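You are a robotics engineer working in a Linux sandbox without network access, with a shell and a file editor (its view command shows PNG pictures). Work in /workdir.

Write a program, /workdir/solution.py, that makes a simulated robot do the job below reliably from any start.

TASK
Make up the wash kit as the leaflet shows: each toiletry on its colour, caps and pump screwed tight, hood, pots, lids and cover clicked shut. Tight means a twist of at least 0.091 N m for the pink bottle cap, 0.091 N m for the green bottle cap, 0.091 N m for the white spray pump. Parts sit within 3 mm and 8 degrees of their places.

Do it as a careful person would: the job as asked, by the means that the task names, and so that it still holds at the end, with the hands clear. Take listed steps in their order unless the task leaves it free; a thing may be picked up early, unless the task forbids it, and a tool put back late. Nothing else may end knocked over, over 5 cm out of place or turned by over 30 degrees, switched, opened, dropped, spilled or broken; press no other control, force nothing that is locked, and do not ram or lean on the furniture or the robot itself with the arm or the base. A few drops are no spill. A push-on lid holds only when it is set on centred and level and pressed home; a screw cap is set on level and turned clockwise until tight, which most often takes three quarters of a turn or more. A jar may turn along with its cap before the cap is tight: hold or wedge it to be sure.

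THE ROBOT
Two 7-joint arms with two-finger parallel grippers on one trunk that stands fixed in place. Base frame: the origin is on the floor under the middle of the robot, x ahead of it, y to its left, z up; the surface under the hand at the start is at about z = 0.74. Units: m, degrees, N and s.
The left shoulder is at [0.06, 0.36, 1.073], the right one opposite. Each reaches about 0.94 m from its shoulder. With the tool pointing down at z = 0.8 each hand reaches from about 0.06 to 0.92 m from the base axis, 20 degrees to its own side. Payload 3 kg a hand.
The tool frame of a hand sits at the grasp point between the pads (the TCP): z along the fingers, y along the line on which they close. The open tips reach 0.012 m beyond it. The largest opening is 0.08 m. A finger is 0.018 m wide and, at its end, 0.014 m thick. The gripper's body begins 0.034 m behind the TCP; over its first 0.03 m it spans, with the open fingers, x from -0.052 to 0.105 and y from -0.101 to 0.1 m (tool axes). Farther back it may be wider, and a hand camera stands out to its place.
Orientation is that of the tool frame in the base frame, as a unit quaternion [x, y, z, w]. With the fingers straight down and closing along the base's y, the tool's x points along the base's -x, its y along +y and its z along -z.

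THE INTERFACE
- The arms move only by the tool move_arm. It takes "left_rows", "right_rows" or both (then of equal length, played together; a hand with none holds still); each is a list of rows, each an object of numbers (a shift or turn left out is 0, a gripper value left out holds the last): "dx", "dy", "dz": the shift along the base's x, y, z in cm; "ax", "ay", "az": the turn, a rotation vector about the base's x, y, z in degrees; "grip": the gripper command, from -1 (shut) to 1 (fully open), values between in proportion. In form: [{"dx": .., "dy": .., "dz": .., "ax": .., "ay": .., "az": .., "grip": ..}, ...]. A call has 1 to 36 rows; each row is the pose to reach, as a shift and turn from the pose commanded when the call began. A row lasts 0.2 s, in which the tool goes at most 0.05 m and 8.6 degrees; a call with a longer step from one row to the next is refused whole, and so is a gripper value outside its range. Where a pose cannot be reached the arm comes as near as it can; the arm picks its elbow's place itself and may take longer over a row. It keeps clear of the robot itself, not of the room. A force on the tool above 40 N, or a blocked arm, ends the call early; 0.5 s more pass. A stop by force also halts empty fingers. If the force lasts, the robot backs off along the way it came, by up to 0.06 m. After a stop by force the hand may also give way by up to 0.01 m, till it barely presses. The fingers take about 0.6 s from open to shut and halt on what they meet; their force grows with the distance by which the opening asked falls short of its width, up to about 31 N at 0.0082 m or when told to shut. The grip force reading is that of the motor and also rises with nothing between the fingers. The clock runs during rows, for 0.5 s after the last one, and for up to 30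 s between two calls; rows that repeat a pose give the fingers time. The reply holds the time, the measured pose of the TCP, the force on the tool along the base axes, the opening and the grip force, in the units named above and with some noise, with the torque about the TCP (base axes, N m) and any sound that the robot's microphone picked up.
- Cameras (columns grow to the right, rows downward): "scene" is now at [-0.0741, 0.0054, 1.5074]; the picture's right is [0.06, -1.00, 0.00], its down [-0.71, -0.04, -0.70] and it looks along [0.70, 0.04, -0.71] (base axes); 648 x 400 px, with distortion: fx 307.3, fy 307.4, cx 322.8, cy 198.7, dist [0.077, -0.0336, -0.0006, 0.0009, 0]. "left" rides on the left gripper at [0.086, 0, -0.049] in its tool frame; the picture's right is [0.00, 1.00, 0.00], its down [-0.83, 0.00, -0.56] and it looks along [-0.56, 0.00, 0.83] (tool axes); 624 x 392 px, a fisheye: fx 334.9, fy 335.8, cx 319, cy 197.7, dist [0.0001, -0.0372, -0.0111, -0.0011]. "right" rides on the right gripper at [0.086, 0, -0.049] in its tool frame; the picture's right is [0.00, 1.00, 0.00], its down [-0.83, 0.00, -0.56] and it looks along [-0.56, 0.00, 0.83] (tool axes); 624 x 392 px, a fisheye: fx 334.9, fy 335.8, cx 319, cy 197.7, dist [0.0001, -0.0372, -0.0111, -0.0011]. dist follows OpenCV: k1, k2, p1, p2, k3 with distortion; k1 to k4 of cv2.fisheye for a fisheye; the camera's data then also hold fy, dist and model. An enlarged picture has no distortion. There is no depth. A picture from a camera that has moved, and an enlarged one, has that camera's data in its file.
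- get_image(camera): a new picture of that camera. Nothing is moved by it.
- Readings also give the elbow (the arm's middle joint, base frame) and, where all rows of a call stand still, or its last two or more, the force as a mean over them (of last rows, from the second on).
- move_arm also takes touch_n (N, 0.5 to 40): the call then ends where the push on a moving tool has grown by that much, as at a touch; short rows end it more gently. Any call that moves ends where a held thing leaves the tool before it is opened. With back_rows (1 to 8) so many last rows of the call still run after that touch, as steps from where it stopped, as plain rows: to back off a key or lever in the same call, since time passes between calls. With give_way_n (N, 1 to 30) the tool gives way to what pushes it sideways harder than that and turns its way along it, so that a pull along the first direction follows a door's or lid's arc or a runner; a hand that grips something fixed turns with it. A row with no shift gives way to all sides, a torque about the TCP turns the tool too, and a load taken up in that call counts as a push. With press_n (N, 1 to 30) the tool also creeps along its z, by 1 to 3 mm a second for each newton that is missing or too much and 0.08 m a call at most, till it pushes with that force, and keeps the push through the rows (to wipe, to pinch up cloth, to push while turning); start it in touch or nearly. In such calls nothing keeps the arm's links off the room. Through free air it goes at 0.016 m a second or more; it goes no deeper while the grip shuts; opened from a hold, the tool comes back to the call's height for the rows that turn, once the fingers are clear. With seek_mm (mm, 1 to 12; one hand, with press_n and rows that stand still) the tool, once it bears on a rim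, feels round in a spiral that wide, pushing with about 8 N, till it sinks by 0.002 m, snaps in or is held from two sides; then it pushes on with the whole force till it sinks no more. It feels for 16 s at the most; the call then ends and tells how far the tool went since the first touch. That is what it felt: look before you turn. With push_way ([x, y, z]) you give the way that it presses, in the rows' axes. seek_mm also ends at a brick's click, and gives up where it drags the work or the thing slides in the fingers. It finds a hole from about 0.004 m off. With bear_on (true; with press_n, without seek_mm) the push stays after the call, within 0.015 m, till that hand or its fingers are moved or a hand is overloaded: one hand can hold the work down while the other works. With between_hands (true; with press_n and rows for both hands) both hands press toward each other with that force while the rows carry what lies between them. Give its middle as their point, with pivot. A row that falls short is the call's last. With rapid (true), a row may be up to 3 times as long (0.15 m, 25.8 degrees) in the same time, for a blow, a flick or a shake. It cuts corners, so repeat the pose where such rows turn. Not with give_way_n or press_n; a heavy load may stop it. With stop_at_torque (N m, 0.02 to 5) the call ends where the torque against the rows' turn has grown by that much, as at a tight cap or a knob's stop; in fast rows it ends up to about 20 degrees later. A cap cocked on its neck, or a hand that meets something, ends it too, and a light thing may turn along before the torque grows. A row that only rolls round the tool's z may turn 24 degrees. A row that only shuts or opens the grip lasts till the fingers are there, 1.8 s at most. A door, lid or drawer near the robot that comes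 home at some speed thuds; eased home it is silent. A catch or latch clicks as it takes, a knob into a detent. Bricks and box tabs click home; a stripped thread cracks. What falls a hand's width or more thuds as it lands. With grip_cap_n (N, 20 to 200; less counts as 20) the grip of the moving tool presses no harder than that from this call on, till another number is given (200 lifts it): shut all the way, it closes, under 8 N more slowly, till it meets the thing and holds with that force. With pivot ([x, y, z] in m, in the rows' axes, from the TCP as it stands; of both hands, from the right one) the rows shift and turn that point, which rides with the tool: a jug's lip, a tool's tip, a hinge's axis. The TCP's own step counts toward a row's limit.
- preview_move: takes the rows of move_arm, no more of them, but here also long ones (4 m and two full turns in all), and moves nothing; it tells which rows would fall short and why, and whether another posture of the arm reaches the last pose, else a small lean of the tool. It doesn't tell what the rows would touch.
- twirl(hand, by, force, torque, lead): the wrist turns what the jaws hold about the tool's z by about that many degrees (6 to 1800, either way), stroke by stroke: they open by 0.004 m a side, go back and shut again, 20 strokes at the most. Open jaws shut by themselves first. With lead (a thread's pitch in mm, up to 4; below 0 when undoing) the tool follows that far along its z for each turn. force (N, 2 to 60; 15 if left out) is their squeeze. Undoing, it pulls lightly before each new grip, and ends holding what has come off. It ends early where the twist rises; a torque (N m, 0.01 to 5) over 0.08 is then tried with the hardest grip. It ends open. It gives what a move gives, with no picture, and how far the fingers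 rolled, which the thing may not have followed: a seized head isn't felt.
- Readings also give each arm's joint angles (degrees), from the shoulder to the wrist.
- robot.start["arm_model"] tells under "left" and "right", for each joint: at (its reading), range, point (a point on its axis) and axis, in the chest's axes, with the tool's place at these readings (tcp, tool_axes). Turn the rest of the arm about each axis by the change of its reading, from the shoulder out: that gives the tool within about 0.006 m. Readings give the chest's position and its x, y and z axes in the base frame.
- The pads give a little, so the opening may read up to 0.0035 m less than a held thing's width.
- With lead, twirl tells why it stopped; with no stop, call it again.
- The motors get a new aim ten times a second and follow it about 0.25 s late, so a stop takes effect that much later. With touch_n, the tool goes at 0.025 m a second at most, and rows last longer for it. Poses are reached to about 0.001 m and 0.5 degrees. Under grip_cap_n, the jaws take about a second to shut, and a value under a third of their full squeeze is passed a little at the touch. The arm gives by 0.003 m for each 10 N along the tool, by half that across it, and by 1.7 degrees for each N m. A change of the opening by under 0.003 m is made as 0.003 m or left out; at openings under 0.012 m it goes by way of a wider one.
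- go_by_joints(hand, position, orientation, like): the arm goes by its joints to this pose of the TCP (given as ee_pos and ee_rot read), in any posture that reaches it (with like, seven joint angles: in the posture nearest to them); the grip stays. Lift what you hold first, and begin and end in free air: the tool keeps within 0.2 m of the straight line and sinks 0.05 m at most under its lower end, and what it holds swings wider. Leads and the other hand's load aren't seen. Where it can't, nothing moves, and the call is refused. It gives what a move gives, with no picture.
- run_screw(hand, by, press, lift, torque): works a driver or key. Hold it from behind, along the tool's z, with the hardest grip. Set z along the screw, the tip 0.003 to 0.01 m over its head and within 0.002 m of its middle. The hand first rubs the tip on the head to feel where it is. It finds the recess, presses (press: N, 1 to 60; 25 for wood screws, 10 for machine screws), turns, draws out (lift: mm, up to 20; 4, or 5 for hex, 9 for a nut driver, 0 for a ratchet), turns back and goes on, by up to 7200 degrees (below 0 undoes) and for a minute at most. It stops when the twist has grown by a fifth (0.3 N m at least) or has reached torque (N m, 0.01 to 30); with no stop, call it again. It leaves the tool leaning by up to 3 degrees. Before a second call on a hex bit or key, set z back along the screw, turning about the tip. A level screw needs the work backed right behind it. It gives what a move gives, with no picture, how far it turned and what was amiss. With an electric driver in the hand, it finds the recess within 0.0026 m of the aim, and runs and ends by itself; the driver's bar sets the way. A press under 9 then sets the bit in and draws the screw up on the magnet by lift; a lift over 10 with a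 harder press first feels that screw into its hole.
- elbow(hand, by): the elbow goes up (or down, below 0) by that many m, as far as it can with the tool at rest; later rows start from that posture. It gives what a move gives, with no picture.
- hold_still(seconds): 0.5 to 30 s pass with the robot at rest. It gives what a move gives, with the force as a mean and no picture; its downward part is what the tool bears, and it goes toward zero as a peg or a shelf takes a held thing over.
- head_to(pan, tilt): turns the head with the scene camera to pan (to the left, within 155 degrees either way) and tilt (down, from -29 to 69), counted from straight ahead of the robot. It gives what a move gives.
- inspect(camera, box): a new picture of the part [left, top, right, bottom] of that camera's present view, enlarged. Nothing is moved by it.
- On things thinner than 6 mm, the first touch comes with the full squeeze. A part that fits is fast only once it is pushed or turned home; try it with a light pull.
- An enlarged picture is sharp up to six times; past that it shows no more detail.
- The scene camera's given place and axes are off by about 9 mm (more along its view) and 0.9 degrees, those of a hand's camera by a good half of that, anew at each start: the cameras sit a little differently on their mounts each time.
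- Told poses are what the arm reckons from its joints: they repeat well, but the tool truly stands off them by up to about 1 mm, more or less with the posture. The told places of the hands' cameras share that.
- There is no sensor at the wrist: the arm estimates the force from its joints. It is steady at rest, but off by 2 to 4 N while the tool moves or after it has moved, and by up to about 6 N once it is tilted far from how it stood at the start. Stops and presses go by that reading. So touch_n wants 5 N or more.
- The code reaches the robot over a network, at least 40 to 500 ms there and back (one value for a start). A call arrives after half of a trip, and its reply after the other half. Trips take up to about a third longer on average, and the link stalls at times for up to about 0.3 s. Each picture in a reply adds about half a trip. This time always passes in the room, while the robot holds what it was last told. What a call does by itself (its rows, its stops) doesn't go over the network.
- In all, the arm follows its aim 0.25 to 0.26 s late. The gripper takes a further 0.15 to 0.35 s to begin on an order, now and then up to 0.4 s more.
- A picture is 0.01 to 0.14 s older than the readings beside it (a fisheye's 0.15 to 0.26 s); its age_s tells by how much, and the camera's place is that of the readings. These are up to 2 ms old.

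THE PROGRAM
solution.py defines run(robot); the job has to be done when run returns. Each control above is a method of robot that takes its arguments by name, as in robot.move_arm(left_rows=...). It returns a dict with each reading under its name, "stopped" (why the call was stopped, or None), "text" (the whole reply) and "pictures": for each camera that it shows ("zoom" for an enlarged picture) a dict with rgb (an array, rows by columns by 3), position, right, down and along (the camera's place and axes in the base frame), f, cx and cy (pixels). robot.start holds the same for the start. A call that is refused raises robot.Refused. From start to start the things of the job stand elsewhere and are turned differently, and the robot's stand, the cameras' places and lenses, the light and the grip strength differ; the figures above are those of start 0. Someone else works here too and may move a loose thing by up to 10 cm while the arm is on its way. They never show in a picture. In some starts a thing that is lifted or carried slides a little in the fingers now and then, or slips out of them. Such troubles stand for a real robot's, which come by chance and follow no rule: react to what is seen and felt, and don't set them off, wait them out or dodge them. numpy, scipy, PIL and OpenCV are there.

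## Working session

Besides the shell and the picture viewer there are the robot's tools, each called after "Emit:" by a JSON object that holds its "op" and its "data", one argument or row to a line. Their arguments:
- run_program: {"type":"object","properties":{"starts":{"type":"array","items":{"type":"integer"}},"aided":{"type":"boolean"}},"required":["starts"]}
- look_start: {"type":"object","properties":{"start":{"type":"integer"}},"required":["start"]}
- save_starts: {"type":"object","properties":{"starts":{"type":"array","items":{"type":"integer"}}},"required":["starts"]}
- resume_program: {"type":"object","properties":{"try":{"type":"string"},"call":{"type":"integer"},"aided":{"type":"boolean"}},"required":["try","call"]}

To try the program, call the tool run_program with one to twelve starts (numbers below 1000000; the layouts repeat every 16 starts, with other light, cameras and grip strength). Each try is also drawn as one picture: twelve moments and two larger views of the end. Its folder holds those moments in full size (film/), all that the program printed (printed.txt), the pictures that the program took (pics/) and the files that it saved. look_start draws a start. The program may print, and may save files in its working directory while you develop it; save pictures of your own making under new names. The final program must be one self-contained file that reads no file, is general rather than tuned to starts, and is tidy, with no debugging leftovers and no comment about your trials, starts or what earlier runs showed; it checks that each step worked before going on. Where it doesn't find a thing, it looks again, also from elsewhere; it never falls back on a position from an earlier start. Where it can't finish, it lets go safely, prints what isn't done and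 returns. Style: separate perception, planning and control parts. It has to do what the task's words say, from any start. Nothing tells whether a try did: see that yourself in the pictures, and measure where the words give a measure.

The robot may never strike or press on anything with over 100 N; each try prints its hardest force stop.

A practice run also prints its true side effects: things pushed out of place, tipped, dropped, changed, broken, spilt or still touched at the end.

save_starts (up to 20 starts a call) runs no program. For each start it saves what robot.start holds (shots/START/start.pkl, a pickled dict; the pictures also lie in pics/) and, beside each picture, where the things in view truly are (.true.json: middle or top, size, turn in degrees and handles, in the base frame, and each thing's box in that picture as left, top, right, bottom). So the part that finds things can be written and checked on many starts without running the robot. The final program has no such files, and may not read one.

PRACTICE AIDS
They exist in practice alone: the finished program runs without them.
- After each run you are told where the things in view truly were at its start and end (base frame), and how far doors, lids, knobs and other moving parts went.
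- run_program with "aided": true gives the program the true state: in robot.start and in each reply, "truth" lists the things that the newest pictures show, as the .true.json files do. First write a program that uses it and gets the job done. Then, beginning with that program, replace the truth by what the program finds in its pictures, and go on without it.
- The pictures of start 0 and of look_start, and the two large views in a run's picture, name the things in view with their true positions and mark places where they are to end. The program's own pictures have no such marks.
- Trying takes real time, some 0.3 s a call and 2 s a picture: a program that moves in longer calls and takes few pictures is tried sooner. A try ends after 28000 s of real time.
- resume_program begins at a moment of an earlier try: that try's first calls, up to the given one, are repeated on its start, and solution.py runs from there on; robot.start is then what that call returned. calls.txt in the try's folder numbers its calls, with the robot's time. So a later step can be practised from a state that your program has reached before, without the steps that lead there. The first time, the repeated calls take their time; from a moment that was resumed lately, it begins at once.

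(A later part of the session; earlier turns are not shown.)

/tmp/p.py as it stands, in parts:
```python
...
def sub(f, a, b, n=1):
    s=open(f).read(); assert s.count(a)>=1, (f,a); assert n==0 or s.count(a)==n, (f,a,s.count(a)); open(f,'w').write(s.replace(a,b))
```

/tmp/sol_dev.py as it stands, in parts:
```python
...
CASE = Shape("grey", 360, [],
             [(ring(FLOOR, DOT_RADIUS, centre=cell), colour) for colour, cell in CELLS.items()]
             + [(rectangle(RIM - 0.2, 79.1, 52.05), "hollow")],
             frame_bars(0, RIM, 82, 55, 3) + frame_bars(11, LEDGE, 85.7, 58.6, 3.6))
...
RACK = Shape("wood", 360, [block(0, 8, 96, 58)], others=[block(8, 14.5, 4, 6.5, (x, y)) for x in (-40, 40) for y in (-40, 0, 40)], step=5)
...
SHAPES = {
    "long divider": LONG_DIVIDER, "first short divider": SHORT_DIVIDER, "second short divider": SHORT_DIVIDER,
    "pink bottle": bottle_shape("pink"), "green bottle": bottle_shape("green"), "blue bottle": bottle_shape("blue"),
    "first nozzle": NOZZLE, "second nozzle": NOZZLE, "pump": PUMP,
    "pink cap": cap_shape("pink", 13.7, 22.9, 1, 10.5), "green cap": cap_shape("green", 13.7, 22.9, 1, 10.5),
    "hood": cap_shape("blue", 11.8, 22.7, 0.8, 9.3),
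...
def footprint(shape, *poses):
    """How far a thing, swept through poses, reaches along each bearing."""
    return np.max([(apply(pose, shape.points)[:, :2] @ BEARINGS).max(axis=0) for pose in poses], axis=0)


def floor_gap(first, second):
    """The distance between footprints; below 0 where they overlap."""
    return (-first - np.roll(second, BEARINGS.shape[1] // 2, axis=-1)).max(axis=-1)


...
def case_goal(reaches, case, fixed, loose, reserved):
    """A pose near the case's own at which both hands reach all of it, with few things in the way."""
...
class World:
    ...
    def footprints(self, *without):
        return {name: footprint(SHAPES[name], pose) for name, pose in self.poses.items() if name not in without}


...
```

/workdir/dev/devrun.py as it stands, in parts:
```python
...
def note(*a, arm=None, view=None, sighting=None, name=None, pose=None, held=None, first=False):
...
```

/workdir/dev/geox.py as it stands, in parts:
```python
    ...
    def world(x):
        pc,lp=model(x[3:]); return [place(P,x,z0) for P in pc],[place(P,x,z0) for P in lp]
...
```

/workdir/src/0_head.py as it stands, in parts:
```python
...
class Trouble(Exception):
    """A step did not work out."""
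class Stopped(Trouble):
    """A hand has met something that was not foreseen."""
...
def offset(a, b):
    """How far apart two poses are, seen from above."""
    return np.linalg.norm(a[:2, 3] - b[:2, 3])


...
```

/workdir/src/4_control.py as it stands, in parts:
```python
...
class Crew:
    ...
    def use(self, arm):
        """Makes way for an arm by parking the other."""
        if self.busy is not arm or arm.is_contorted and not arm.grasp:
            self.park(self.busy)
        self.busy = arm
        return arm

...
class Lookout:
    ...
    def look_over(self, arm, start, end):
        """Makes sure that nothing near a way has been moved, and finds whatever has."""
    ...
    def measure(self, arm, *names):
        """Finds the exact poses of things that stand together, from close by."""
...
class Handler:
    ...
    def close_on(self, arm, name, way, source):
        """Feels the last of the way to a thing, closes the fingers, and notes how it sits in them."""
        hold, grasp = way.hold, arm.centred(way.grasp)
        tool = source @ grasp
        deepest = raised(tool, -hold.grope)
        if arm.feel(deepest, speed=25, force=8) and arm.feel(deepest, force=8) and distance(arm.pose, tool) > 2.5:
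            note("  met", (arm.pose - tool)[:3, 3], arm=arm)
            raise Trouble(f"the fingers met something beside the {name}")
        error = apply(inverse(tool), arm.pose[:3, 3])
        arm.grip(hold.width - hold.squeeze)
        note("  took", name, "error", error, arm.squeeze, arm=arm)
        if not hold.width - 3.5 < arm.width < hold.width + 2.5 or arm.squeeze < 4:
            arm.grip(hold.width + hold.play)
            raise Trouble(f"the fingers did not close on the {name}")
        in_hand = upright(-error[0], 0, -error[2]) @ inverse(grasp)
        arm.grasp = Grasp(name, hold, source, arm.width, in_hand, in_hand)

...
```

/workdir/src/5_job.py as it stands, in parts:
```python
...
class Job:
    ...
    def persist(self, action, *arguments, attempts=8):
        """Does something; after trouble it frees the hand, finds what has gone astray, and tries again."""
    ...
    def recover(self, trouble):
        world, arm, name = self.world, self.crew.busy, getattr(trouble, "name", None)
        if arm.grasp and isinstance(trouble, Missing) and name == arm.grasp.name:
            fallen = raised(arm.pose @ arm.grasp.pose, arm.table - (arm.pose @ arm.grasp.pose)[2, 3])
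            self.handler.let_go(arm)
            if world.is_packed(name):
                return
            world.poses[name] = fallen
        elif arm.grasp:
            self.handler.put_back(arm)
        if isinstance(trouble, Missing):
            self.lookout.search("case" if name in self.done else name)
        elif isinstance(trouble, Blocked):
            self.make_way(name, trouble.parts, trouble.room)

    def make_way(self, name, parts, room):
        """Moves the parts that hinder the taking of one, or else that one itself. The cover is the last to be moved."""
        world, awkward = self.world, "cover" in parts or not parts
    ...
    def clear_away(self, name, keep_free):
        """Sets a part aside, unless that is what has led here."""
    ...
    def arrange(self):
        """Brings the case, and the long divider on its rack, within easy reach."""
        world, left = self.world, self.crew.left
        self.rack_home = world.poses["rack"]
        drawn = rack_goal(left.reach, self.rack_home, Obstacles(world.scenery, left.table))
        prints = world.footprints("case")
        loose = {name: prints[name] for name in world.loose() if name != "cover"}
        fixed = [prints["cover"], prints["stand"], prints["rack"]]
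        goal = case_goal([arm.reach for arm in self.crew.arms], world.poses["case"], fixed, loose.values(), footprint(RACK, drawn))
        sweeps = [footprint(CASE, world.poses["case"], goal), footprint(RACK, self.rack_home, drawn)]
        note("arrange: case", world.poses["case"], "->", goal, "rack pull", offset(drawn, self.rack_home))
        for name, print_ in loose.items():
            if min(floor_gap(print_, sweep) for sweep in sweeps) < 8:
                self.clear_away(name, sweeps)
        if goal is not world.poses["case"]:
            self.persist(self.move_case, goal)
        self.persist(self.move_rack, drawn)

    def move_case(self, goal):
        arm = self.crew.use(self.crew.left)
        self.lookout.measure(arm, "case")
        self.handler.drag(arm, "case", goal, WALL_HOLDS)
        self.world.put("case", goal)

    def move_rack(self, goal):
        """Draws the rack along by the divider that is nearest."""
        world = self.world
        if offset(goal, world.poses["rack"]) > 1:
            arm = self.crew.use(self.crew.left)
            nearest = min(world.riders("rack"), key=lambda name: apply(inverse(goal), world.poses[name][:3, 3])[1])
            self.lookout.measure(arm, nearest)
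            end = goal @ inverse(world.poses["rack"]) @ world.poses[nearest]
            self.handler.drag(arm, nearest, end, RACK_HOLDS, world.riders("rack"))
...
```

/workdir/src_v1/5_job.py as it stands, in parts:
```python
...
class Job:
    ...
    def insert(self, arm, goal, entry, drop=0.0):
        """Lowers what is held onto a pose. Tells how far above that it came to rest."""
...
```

```bash
cd /workdir; cat src/1_parts.py; cat mk.sh
```

```text
# ======================================================================================
# The kit: each shape stands on its own z = 0, turned as in the case (x along the rows)
# ======================================================================================

NOMINAL_TABLE = 740.0
FLOOR, RIM, LEDGE = 4.0, 24.0, 13.4
DOT_RADIUS = 14.95
CELLS = {"pink": (-54, 27), "green": (0, 27), "blue": (54, 27),
         "orange": (-54, -27), "yellow": (0, -27), "black": (54, -27)}
SQUARE = 5


def ring(z, a, b=None, power=2, centre=(0, 0)):
    """A level outline: an ellipse, or with a higher power a rounded square."""
    angle = np.linspace(0, 2 * np.pi, 48, endpoint=False)
    c, s = np.cos(angle), np.sin(angle)
    size = (abs(c) ** power + abs(s) ** power) ** (-1 / power)
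    return np.c_[centre[0] + a * size * c, centre[1] + (b or a) * size * s, np.full(48, z)]


def rectangle(z, a, b, centre=(0, 0)):
    return np.array([(centre[0] + i * a, centre[1] + j * b, z) for i, j in ((1, 1), (-1, 1), (-1, -1), (1, -1))], float)


def lathe(*profile, power=2):
    """A convex piece from (z, half width[, half depth]) steps."""
    return np.array([ring(*step, power=power) for step in profile])


def block(z0, z1, a, b, centre=(0, 0)):
    return np.array([rectangle(z0, a, b, centre), rectangle(z1, a, b, centre)])


def bevelled(z0, z1, a, b, bevel):
    return np.array([rectangle(z, a - less, b - less) for z, less in ((z0, bevel), (z0 + bevel, 0), (z1 - bevel, 0), (z1, bevel))])


def frame_bars(z0, z1, a, b, thickness):
    h = thickness / 2
    return ([block(z0, z1, a, h, (0, s * (b - h))) for s in (1, -1)]
            + [block(z0, z1, h, b, (s * (a - h), 0)) for s in (1, -1)])


def resample(loop, step):
    """Points at even steps round a closed line."""
    closed = np.vstack([loop, loop[:1]])
    run = np.r_[0, np.cumsum(np.linalg.norm(np.diff(closed, axis=0), axis=1))]
    at = np.linspace(0, run[-1], max(4, int(np.ceil(run[-1] / step))), endpoint=False)
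    return np.stack([np.interp(at, run, closed[:, k]) for k in range(3)], axis=1)


def surface(pieces, step):
    """Points on the sides and tops of convex pieces."""
    loops = []
    for piece in pieces:
        rings = list(piece) + [0 * piece[-1] + piece[-1].mean(axis=0)]
        for low, high in zip(rings, rings[1:]):
            count = int(np.ceil(np.linalg.norm(high - low, axis=1).min() / step)) or 1
            loops += [low + (high - low) * k / count for k in range(count)]
    return np.vstack([resample(loop, step) for loop in loops])


class Shape:
    """pieces: convex pieces that show in the colour; frames: pieces of which a dark border shows;
    rims: (loop, what is inside it), seen from where it runs anticlockwise; others: pieces that only take up room;
    period: the turn after which its outline is the same (0: round); faced: it has a front all the same."""

    def __init__(self, colour, period, pieces, rims=(), others=(), frames=(), step=3.5, faced=False):
        self.colour, self.period = colour, period
        self.pieces, self.rims, self.frames, self.others = list(pieces), list(rims), list(frames), list(others)
        self.symmetry = 360 if faced else period
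        self.points = surface(self.pieces + self.others, step)
        corners = np.vstack([p.reshape(-1, 3) for p in self.pieces] + [loop for loop, _ in self.rims])
        self.corners = np.vstack([corners] + [p.reshape(-1, 3) for p in self.frames])
        self.middle = (corners.min(axis=0) + corners.max(axis=0)) / 2
        self.radius = np.linalg.norm(corners - self.middle, axis=1).max()
        self.height = self.points[:, 2].max()
        self.box = np.c_[self.points.min(axis=0), self.points.max(axis=0)].reshape(1, 6)


def hollow_foot(radius, power=2):
    return ring(0, radius, power=power)[::-1], "hollow"


def bottle_shape(colour):
    return Shape(colour, 0, [lathe((0, 20), (56.5, 20), (62.5, 10)), lathe((62.5, 10), (73.9, 10), (74.7, 9.2))],
                 [(ring(74.7, 6.9), "hollow")], faced=True)


def pot_shape(colour):
    return Shape(colour, 0, [lathe((0, 21.4), (20.3, 21.6)), lathe((20.3, 18.2), (25.4, 18.2), (26.2, 17.2))],
                 [(ring(26.2, 15.3), "hollow"), hollow_foot(18.4)])


def cap_shape(colour, radius, height, bevel, bore):
    return Shape(colour, 0, [lathe((0, radius), (height - bevel, radius), (height, radius - bevel))], [hollow_foot(bore)])


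def divider_shape(half_length):
    return Shape("navy", 180, [bevelled(0, 19.1, half_length, 1.6, 0.8)])


CASE = Shape("grey", 360, [],
             [(ring(FLOOR, DOT_RADIUS, centre=cell), colour) for colour, cell in CELLS.items()]
             + [(rectangle(RIM - 0.2, 79.1, 52.05), "hollow")],
             frame_bars(0, RIM, 82, 55, 3) + frame_bars(11, LEDGE, 85.7, 58.6, 3.6))
DIVIDERS = LONG_DIVIDER, SHORT_DIVIDER = divider_shape(78.5), divider_shape(51.5)
NOTCHES = {LONG_DIVIDER: ((-27, 0, 14.8), (27, 0, 14.8)), SHORT_DIVIDER: ((0, 0, 4.3),)}
NOZZLE = Shape("white", 0, [lathe((8.0, 10), (9.7, 10)), lathe((9.7, 4.6), (16.1, 2.9))],
               [(ring(16.2, 1.2), "hollow")], [lathe((0, 6.9), (8, 6.9))], step=2.5)
PUMP = Shape("white", 0, [lathe((53.5, 13.6), (68.4, 13.7)), lathe((68.4, 9), (73.7, 9)), lathe((73.7, 6.5), (86.2, 6.5))],
             others=[lathe((0, 2), (53.5, 2))])
HOLDER = Shape("yellow", 90, [lathe((0, 22.8), (8.3, 23), power=SQUARE),
                              lathe((8.3, 20.3), (14.8, 20.3), (15.5, 19.5), power=SQUARE)],
               [(ring(15.4, 17.4, power=SQUARE), "hollow")])
SOAP = Shape("soap", 90, [lathe((0, 13.4), (3, 16.4), (18.1, 16.4), (21.1, 13.4), power=SQUARE)])
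SOAP_LID = Shape("yellow", 90, [lathe((0, 23.1), (19.3, 23.2), (20.9, 21.6), power=SQUARE)], [hollow_foot(20.4, SQUARE)])
TUBE_CAP = Shape("white", 0, [lathe((0, 16.5), (15, 14.5), (17, 13), (37, 13))], step=2)
TUBE = Shape("black", 180, [lathe((37.3, 12.7, 11.2), (52, 14.2, 9.4)), lathe((52, 14.2, 9.4), (68, 16.2, 5.1)),
                            lathe((68, 16.2, 5.1), (82.7, 19, 0.6))],
             others=[*TUBE_CAP.pieces, block(83, 89, 19, 1)], faced=True)
COVER = Shape("navy", 180, [bevelled(96.7, 114.2, 29.4, 7, 1.4)], others=[block(0, 98.3, 85.8, 58.9)],
              frames=[block(0, 7.9, 85.8, 58.9)], step=6)
RACK = Shape("wood", 360, [block(0, 8, 96, 58)], others=[block(8, 14.5, 4, 6.5, (x, y)) for x in (-40, 40) for y in (-40, 0, 40)], step=5)
STAND = Shape("wood", 360, [block(0, 8, 96, 26)], others=[lathe((8, 10), (65, 10)) + (67, 0, 0)], step=5)
LEAFLET_SLOPE = np.array([130.0, 0.0, 268.0])

SHAPES = {
    "long divider": LONG_DIVIDER, "first short divider": SHORT_DIVIDER, "second short divider": SHORT_DIVIDER,
    "pink bottle": bottle_shape("pink"), "green bottle": bottle_shape("green"), "blue bottle": bottle_shape("blue"),
    "first nozzle": NOZZLE, "second nozzle": NOZZLE, "pump": PUMP,
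    "pink cap": cap_shape("pink", 13.7, 22.9, 1, 10.5), "green cap": cap_shape("green", 13.7, 22.9, 1, 10.5),
    "hood": cap_shape("blue", 11.8, 22.7, 0.8, 9.3),
    "orange pot": pot_shape("orange"), "soap holder": HOLDER, "tube": TUBE,
    "soap": SOAP, "purple pot": pot_shape("purple"),
    "soap lid": SOAP_LID, "pot lid": cap_shape("purple", 21.7, 12.3, 1.7, 18.4), "cover": COVER,
    "case": CASE, "rack": RACK, "stand": STAND,
}
IN_CELLS = {"pink": "pink bottle", "green": "green bottle", "blue": "blue bottle",
            "orange": "orange pot", "yellow": "soap holder", "black": "tube"}
BOARDS = {  # where the parts that come on a board sit on it
    "rack": {"long divider": upright(0, 40, 8), "first short divider": upright(0, 0, 8), "second short divider": upright(0, -40, 8)},
    "stand": {"first nozzle": upright(-69.3, 0, 8), "second nozzle": upright(-11.2, 0, 8), "pump": upright(67, 0, 12)},
}


@dataclass
class Fitting:
    """How a part goes onto its base. entry: how far above its seat it has to be in line; rest: how far above
    it it lies before it is fastened; handle: the part by which it can be lifted afterwards, with all under it;
    mark: the part that shows the seat better than the base does."""
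    base: str
    seat: np.ndarray
    entry: float
    fastening: str = None
    rest: float = 0.0
    handle: str = None
    mark: str = None


def in_slots(x, yaw):
    return Fitting("case", upright(x, 0, FLOOR, yaw), RIM - FLOOR, rest=4)


def in_cell(colour, handle=None):
    return Fitting("case", upright(*CELLS[colour], FLOOR), RIM - FLOOR, handle=handle)


FITTINGS = {
    "long divider": in_slots(0, 0), "first short divider": in_slots(-27, 90), "second short divider": in_slots(27, 90),
    "pink bottle": in_cell("pink"), "green bottle": in_cell("green"), "blue bottle": in_cell("blue"),
    "first nozzle": Fitting("pink bottle", upright(z=66.7), 8, "push", 1),
    "second nozzle": Fitting("green bottle", upright(z=66.7), 8, "push", 1),
    "pump": Fitting("blue bottle", upright(z=9.5), 66, "screw", 5, "pump"),
    "pink cap": Fitting("pink bottle", upright(z=63), 20, "screw", 5.5, "pink cap", "first nozzle"),
    "green cap": Fitting("green bottle", upright(z=63), 20, "screw", 5.5, "green cap", "second nozzle"),
    "hood": Fitting("pump", upright(z=68.4), 18, "click", 1, "hood"),
    "soap holder": in_cell("yellow"), "orange pot": in_cell("orange"), "tube": in_cell("black", "tube"),
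    "soap": Fitting("soap holder", upright(z=2), 14, mark="case"),
    "purple pot": Fitting("orange pot", upright(z=20.3), 6, "press", 1, "purple pot"),
    "soap lid": Fitting("soap holder", upright(z=8.3), 15, "press", 7, mark="case"),
    "pot lid": Fitting("purple pot", upright(z=20.3), 6, "press", 1, "purple pot"),
    "cover": Fitting("case", upright(z=LEDGE), 92, "click", 1.3),
}


LEAFLET = (("long divider",), ("first short divider", "second short divider"), ("pink bottle", "green bottle", "blue bottle"),
           ("first nozzle", "second nozzle", "pump"), ("pink cap", "green cap", "hood"), ("soap holder", "orange pot", "tube"),
           ("soap", "purple pot"), ("soap lid", "pot lid"), ("cover",))
TALL_PARTS = ("pink cap", "green cap", "hood", "tube")


@dataclass
class Fall:
    """How a part may lie after a fall. tilts: about its x, the one on its side first; waists: (height, width) at
    which the fingers can take it then; steady: the tilt from which it drops back onto its foot; drop: how far it may;
    narrowest: the least width to which it may be pinched."""
    tilts: tuple
    waists: tuple = ()
    steady: float = 0.0
    drop: float = 4.0
    narrowest: float = 6.0


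FALLS = {
    **{shape: Fall((90,)) for shape in DIVIDERS},
    **{SHAPES[f"{colour} bottle"]: Fall((90,), ((46, 40),), 10) for colour in ("pink", "green", "blue")},
    **{SHAPES[f"{colour} cap"]: Fall((90, 180), ((12, 27.4),), 24) for colour in ("pink", "green")},
    **{SHAPES[f"{colour} pot"]: Fall((90, 180), ((12, 43),), 24, narrowest=42) for colour in ("orange", "purple")},
    SHAPES["hood"]: Fall((90, 180), ((12, 23.6),), 22),
    SHAPES["pot lid"]: Fall((90, 180), ((8, 43.4), (3, 43.4)), 30),
    NOZZLE: Fall((64, 139), ((8.9, 20),), 16),
    PUMP: Fall((90, 112), ((61, 27.4),), drop=20),
    HOLDER: Fall((90, 180), ((6, 46), (2, 46)), 30),
    SOAP: Fall((90,), ((11, 32.8),), 28),
    SOAP_LID: Fall((90, 180), ((11, 46.3),), 30),
    TUBE: Fall((98,), ((54, 28.8), (28, 26)), 6),
    COVER: Fall(()),
}


def uncovered(shape):
    """A shape with all that shows of it when it does not stand in anything."""
    return Shape("white", 0, shape.pieces + shape.others, shape.rims) if shape.colour == "white" else shape


def resting(shape, rotation):
    """The pose in which a shape, so turned, lies on z = 0 with its middle over the origin."""
    return make_pose(-np.r_[(rotation @ shape.middle)[:2], (shape.points @ rotation[2]).min()], rotation)

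#!/bin/bash
# mk.sh LAST [checkpoint] [extra file]
cd /workdir; cat src/[0-9]*.py dev/devrun.py $3 > solution.py
if [ -n "$2" ]; then echo "RESUME='/workdir/$2'" >> solution.py; else echo "RESUME=None" >> solution.py; fi
echo "LAST=$1" >> solution.py; python3 -m py_compile solution.py
```

```bash
cd /workdir; cp -r src src_v8; python3 - <<'E'
import sys; sys.path.insert(0,'dev')
from p import sub
f='src/5_job.py'
sub(f,'''        world, arm, name = self.world, self.crew.busy, getattr(trouble, "name", None)
        if arm.grasp and''','''        world, arm, name = self.world, self.crew.busy, getattr(trouble, "name", None)
        place = arm.pose
        if arm.grasp and''')
sub(f,'''            self.make_way(name, trouble.parts, trouble.room)
''','''            self.make_way(name, trouble.parts, trouble.room)
        elif isinstance(trouble, Stopped):
            self.lookout.look_over(arm, place, place)
''')
sub(f,'''        prints = world.footprints("case")
        loose = {name: prints[name] for name in world.loose() if name != "cover"}
        fixed = [prints["cover"], prints["stand"], prints["rack"]]
        goal = case_goal([arm.reach for arm in self.crew.arms], world.poses["case"], fixed, loose.values(), footprint(RACK, drawn))
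        sweeps = [footprint(CASE, world.poses["case"], goal), footprint(RACK, self.rack_home, drawn)]
        note("arrange: case", world.poses["case"], "->", goal, "rack pull", offset(drawn, self.rack_home))
        for name, print_ in loose.items():
            if min(floor_gap(print_, sweep) for sweep in sweeps) < 8:
                self.clear_away(name, sweeps)
        if goal is not world.poses["case"]:
            self.persist(self.move_case, goal)
        self.persist(self.move_rack, drawn)

    def move_case(self, goal):
        arm = self.crew.use(self.crew.left)
        self.lookout.measure(arm, "case")
''','''        prints = world.footprints("case")
        loose = [prints[name] for name in world.loose() if name != "cover"]
        fixed = [prints["cover"], prints["stand"], prints["rack"]]
        goal = case_goal([arm.reach for arm in self.crew.arms], world.poses["case"], fixed, loose, footprint(RACK, drawn))
        note("arrange: case", world.poses["case"], "->", goal, "rack pull", offset(drawn, self.rack_home))
        self.clear_floor(footprint(CASE, world.poses["case"], goal), footprint(RACK, self.rack_home, drawn))
        if goal is not world.poses["case"]:
            self.persist(self.move_case, goal)
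        self.persist(self.move_rack, drawn)

    def clear_floor(self, *sweeps):
        """Sets aside the loose parts that stand where something is to slide."""
        for name in self.world.loose():
            standing_on = footprint(SHAPES[name], self.world.poses[name])
            if name != "cover" and min(floor_gap(standing_on, sweep) for sweep in sweeps) < 8:
                self.clear_away(name, sweeps)

    def ready_to_slide(self, name, goal):
        """Makes sure that the case or the rack has a free way, and gives the arm that is to draw it."""
        self.lookout.look_over(self.crew.use(self.crew.left), self.world.poses[name], goal)
        self.clear_floor(footprint(SHAPES[name], self.world.poses[name], goal))
        return self.crew.use(self.crew.left)

    def move_case(self, goal):
        arm = self.ready_to_slide("case", goal)
        self.lookout.measure(arm, "case")
''')
sub(f,'''            arm = self.crew.use(self.crew.left)
            nearest =''','''            arm = self.ready_to_slide("rack", goal)
            nearest =''')
sub('src/4_control.py','raise Trouble(f"the fingers met something beside the {name}")','raise Stopped(f"the fingers met something beside the {name}")')
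E
grep -n "class Stopped" -A3 src/0_head.py; grep -n "Stopped" src/*.py; ls runs/059_start139/pics | tail -4; cat dev/devrun.py
```

```text
23:class Stopped(Trouble):
24-    """A hand has met something that was not foreseen."""
25-
26-
src/0_head.py:23:class Stopped(Trouble):
src/4_control.py:104:                raise Stopped(f"the {self.side} hand was stopped: {self.stopped}")
src/4_control.py:578:            raise Stopped(f"the fingers met something beside the {name}")
src/4_control.py:819:            except Stopped as stop:
src/5_job.py:45:        elif isinstance(trouble, Stopped):
src/5_job.py:300:            print(f"Stopped: {trouble}.")
979_zoom.json
979_zoom.png
981_zoom.json
981_zoom.png

# ---- development only
import pickle, time, traceback, os, io
np.set_printoptions(precision=2, suppress=True, linewidth=220)
TRUE = {"case": "grey wash case", "long divider": "long divider", "first short divider": "short divider", "second short divider": "short divider",
        "pink bottle": "pink travel bottle", "green bottle": "green travel bottle", "blue bottle": "blue spray bottle", "first nozzle": "white bottle nozzle",
        "second nozzle": "white bottle nozzle", "pump": "white spray pump", "pink cap": "pink bottle cap", "green cap": "green bottle cap", "hood": "blue spray hood",
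        "orange pot": "orange cream pot", "soap holder": "yellow soap holder", "tube": "small black tube", "soap": "small soap cake", "purple pot": "purple cream pot"}
class Counting:
    def __init__(self, robot, n): self.r, self.n, self.start, self.Refused, self.truth, self.t, self.all = robot, n, robot.start, robot.Refused, [], 0, {}
    def __getattr__(self, name):
        f = getattr(self.r, name)
        def call(**kw):
            self.n += 1
            r = f(**kw)
            self.t = r.get('time_s', self.t)
            if r.get('truth'):
                self.truth = r['truth']
                for t in self.truth:
                    if t['name'] in ('short divider', 'white bottle nozzle'): continue
                    c = 1000 * np.array(t['centre']); old = self.all.get(t['name'])
                    if old is not None and np.linalg.norm(c - old) > 6: log('      true move %s %s -> %s tilt %s yaw %s' % (t['name'], fmt(old), fmt(c), t.get('tilt'), t.get('yaw')))
                    self.all[t['name']] = c
            for s in ('left', 'right'):
                if s + '_joint angles' in r:
                    j = np.array(r[s + '_joint angles']); state = (abs(j[[0, 2]]).max() > 90, r[s + '_elbow'][2] < 1.17)
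                    if state != self.all.get(s, (False, False)): log('      POSTURE #%d %s %s elbow %s' % (self.n, s, fmt(np.rint(j)), fmt(1000 * np.array(r[s + '_elbow']))))
                    self.all[s] = state
            for l in r['text'].split('\n'):
                if l.startswith('heard'): log('      #%d %s' % (self.n, l))
            if r.get('stopped') and 'as much as was asked' not in r['stopped'] and 'torque grew' not in r['stopped']: log('      stopped #%d %s' % (self.n, r['stopped'][:150]))
            if name == 'preview_move' and any('fall short' in k for k in r): log('      preview #%d %s' % (self.n, ' '.join(r['text'].split())[:420]))
            return r
        return call
ROBOT = None; LOG = None
def log(line):
    global LOG
    if ROBOT is None: return print(line)
    LOG = LOG or open('log.txt', 'w'); LOG.write(line + '\n'); LOG.flush()
def fmt(v):
    if isinstance(v, np.ndarray) and v.shape == (4, 4): return '(%.1f %.1f %.1f y%.1f)' % (*v[:3, 3], yaw_of(v))
    if isinstance(v, (float, np.floating)): return '%.2f' % v
    if isinstance(v, np.ndarray): return '[' + ' '.join('%.1f' % x for x in v.ravel()) + ']'
    return str(v)
def note(*a, arm=None, view=None, sighting=None, name=None, pose=None, held=None, first=False):
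    if held:
        ts = [t for t in ROBOT.truth if t['name'] == TRUE.get(held)] if ROBOT else []
        if ts:
            t = min(ts, key=lambda t: np.linalg.norm(1000 * np.array(t['centre']) - arm.pose[:3, 3]))
            c = apply(inverse(arm.pose), 1000 * np.array(t['centre']))
            if first: arm.grasp.true0 = c
            elif hasattr(arm.grasp, 'true0') and (np.linalg.norm(c - arm.grasp.true0) > 2.2 or t.get('tilt', 0) > 2): log('      TRUE SLIDE %s %s tilt %s' % (held, fmt(c - arm.grasp.true0), t.get('tilt')))
        return
    line = '#%d ' % (ROBOT.n if ROBOT else 0) + ' '.join(fmt(v) for v in a)
    if arm:
        if 'took' in line or 'pressed 8' in line: line += ' j%s m%s' % (np.rint(arm.reply[arm.side + '_joint angles'][4:]).astype(int), np.rint(arm.reach.posture(arm.pose)).astype(int))
        line += ' | w%.1f f%s %s' % (arm.width, fmt(arm.force), 'touch' if 'as much as was asked' in str(arm.stopped) else 'twist' if 'torque grew' in str(arm.stopped) else '')
    if pose is not None and ROBOT:
        ts = [t for t in ROBOT.truth if t['name'] == TRUE.get(name)]
        if ts:
            t = min(ts, key=lambda t: np.linalg.norm(1000 * np.array(t['centre'][:2]) - pose[:2, 3]))
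            line += ' ERR %s %s' % (fmt(pose[:2, 3] - 1000 * np.array(t['centre'][:2])), '%.0f' % wrap(yaw_of(pose) - t['yaw'], SHAPES[name].symmetry) if SHAPES[name].symmetry else '')
    log(line)
    if view is not None and ROBOT:
        im = view.picture['rgb'].copy()
        if sighting is not None and sighting.edges is not None:
            e = sighting.edges; m = abs(e.misfit(view, sighting.pose)) < max(.4, 1.6 / view.scale(sighting.pose[:3, 3]))
            for q, ok, s in zip(view.project(apply(sighting.pose, e.points)), m, e.strength):
                cv2.circle(im, tuple(np.rint(q).astype(int)), 2, (0, 255, 255) if ok and s > .5 else (255, 0, 0), -1)
        cv2.putText(im, '#%d' % ROBOT.n, (5, 25), 0, .8, (255, 0, 255), 2)
        cv2.imwrite('fit%04d%s.jpg' % (ROBOT.n, 'c' if name == 'case' else ''), im[..., ::-1])
class Saver(pickle.Pickler):
    def persistent_id(self, o):
        if isinstance(o, Counting): return ('robot',)
        if isinstance(o, type) and globals().get(o.__name__) is o and o.__module__ == Job.__module__: return ('class', o.__name__)
        if isinstance(o, np.ndarray) and o.ndim == 3 and o.dtype == np.uint8: return ('picture', o.shape)
class Loader(pickle.Unpickler):
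    def persistent_load(self, p):
        return ROBOT if p[0] == 'robot' else globals()[p[1]] if p[0] == 'class' else np.zeros(p[1], np.uint8)
def save(job, k):
    with open('ck%02d.pkl' % k, 'wb') as f: Saver(f).dump((job, k, ROBOT.n))
def run(robot):
    global ROBOT
    ROBOT = Counting(robot, 0)
    if RESUME: job, first, ROBOT.n = Loader(open(RESUME, 'rb')).load()
    else: job, first = Job(ROBOT), 0
    job.__dict__.setdefault('amiss', {}); job.__dict__.setdefault('silent', set()); upgrade(job)
    for k, (step, *arguments) in enumerate(job.steps()):
        if first <= k <= LAST:
            t = time.process_time()
            try: step(*arguments)
            except Exception:
                log(traceback.format_exc()); print('FAILED step', k, arguments[-1:], traceback.format_exc().strip().split('\n')[-1][:150]); break
            save(job, k + 1); log('== step %d done; resume ck%02d at call %d; t %.0f cpu %.0f' % (k, k + 1, ROBOT.n, ROBOT.t, time.process_time() - t))
    if 'EXTRA' in globals(): EXTRA(job)
    elif LAST > 30:
        try: job.withdraw(); print("amiss", [n for n in job.amiss if job.amiss[n]], "silent", job.silent, "left", [n for n in FITTINGS if n not in job.done])
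        except Exception: log(traceback.format_exc())
def angles_of(tool):
    return Rotation.from_matrix(tool[:3, :3] @ DOWN).as_euler("ZYX", degrees=True) * (1, -1, 1)
def upgrade(job):
    for arm in job.crew.arms:
        arm.__dict__.setdefault('joints', np.array(arm.reply[arm.side + '_joint angles'])); arm.__dict__.setdefault('first_joints', np.array([5., -20, 5, 140, 0, 60, 10]))
```

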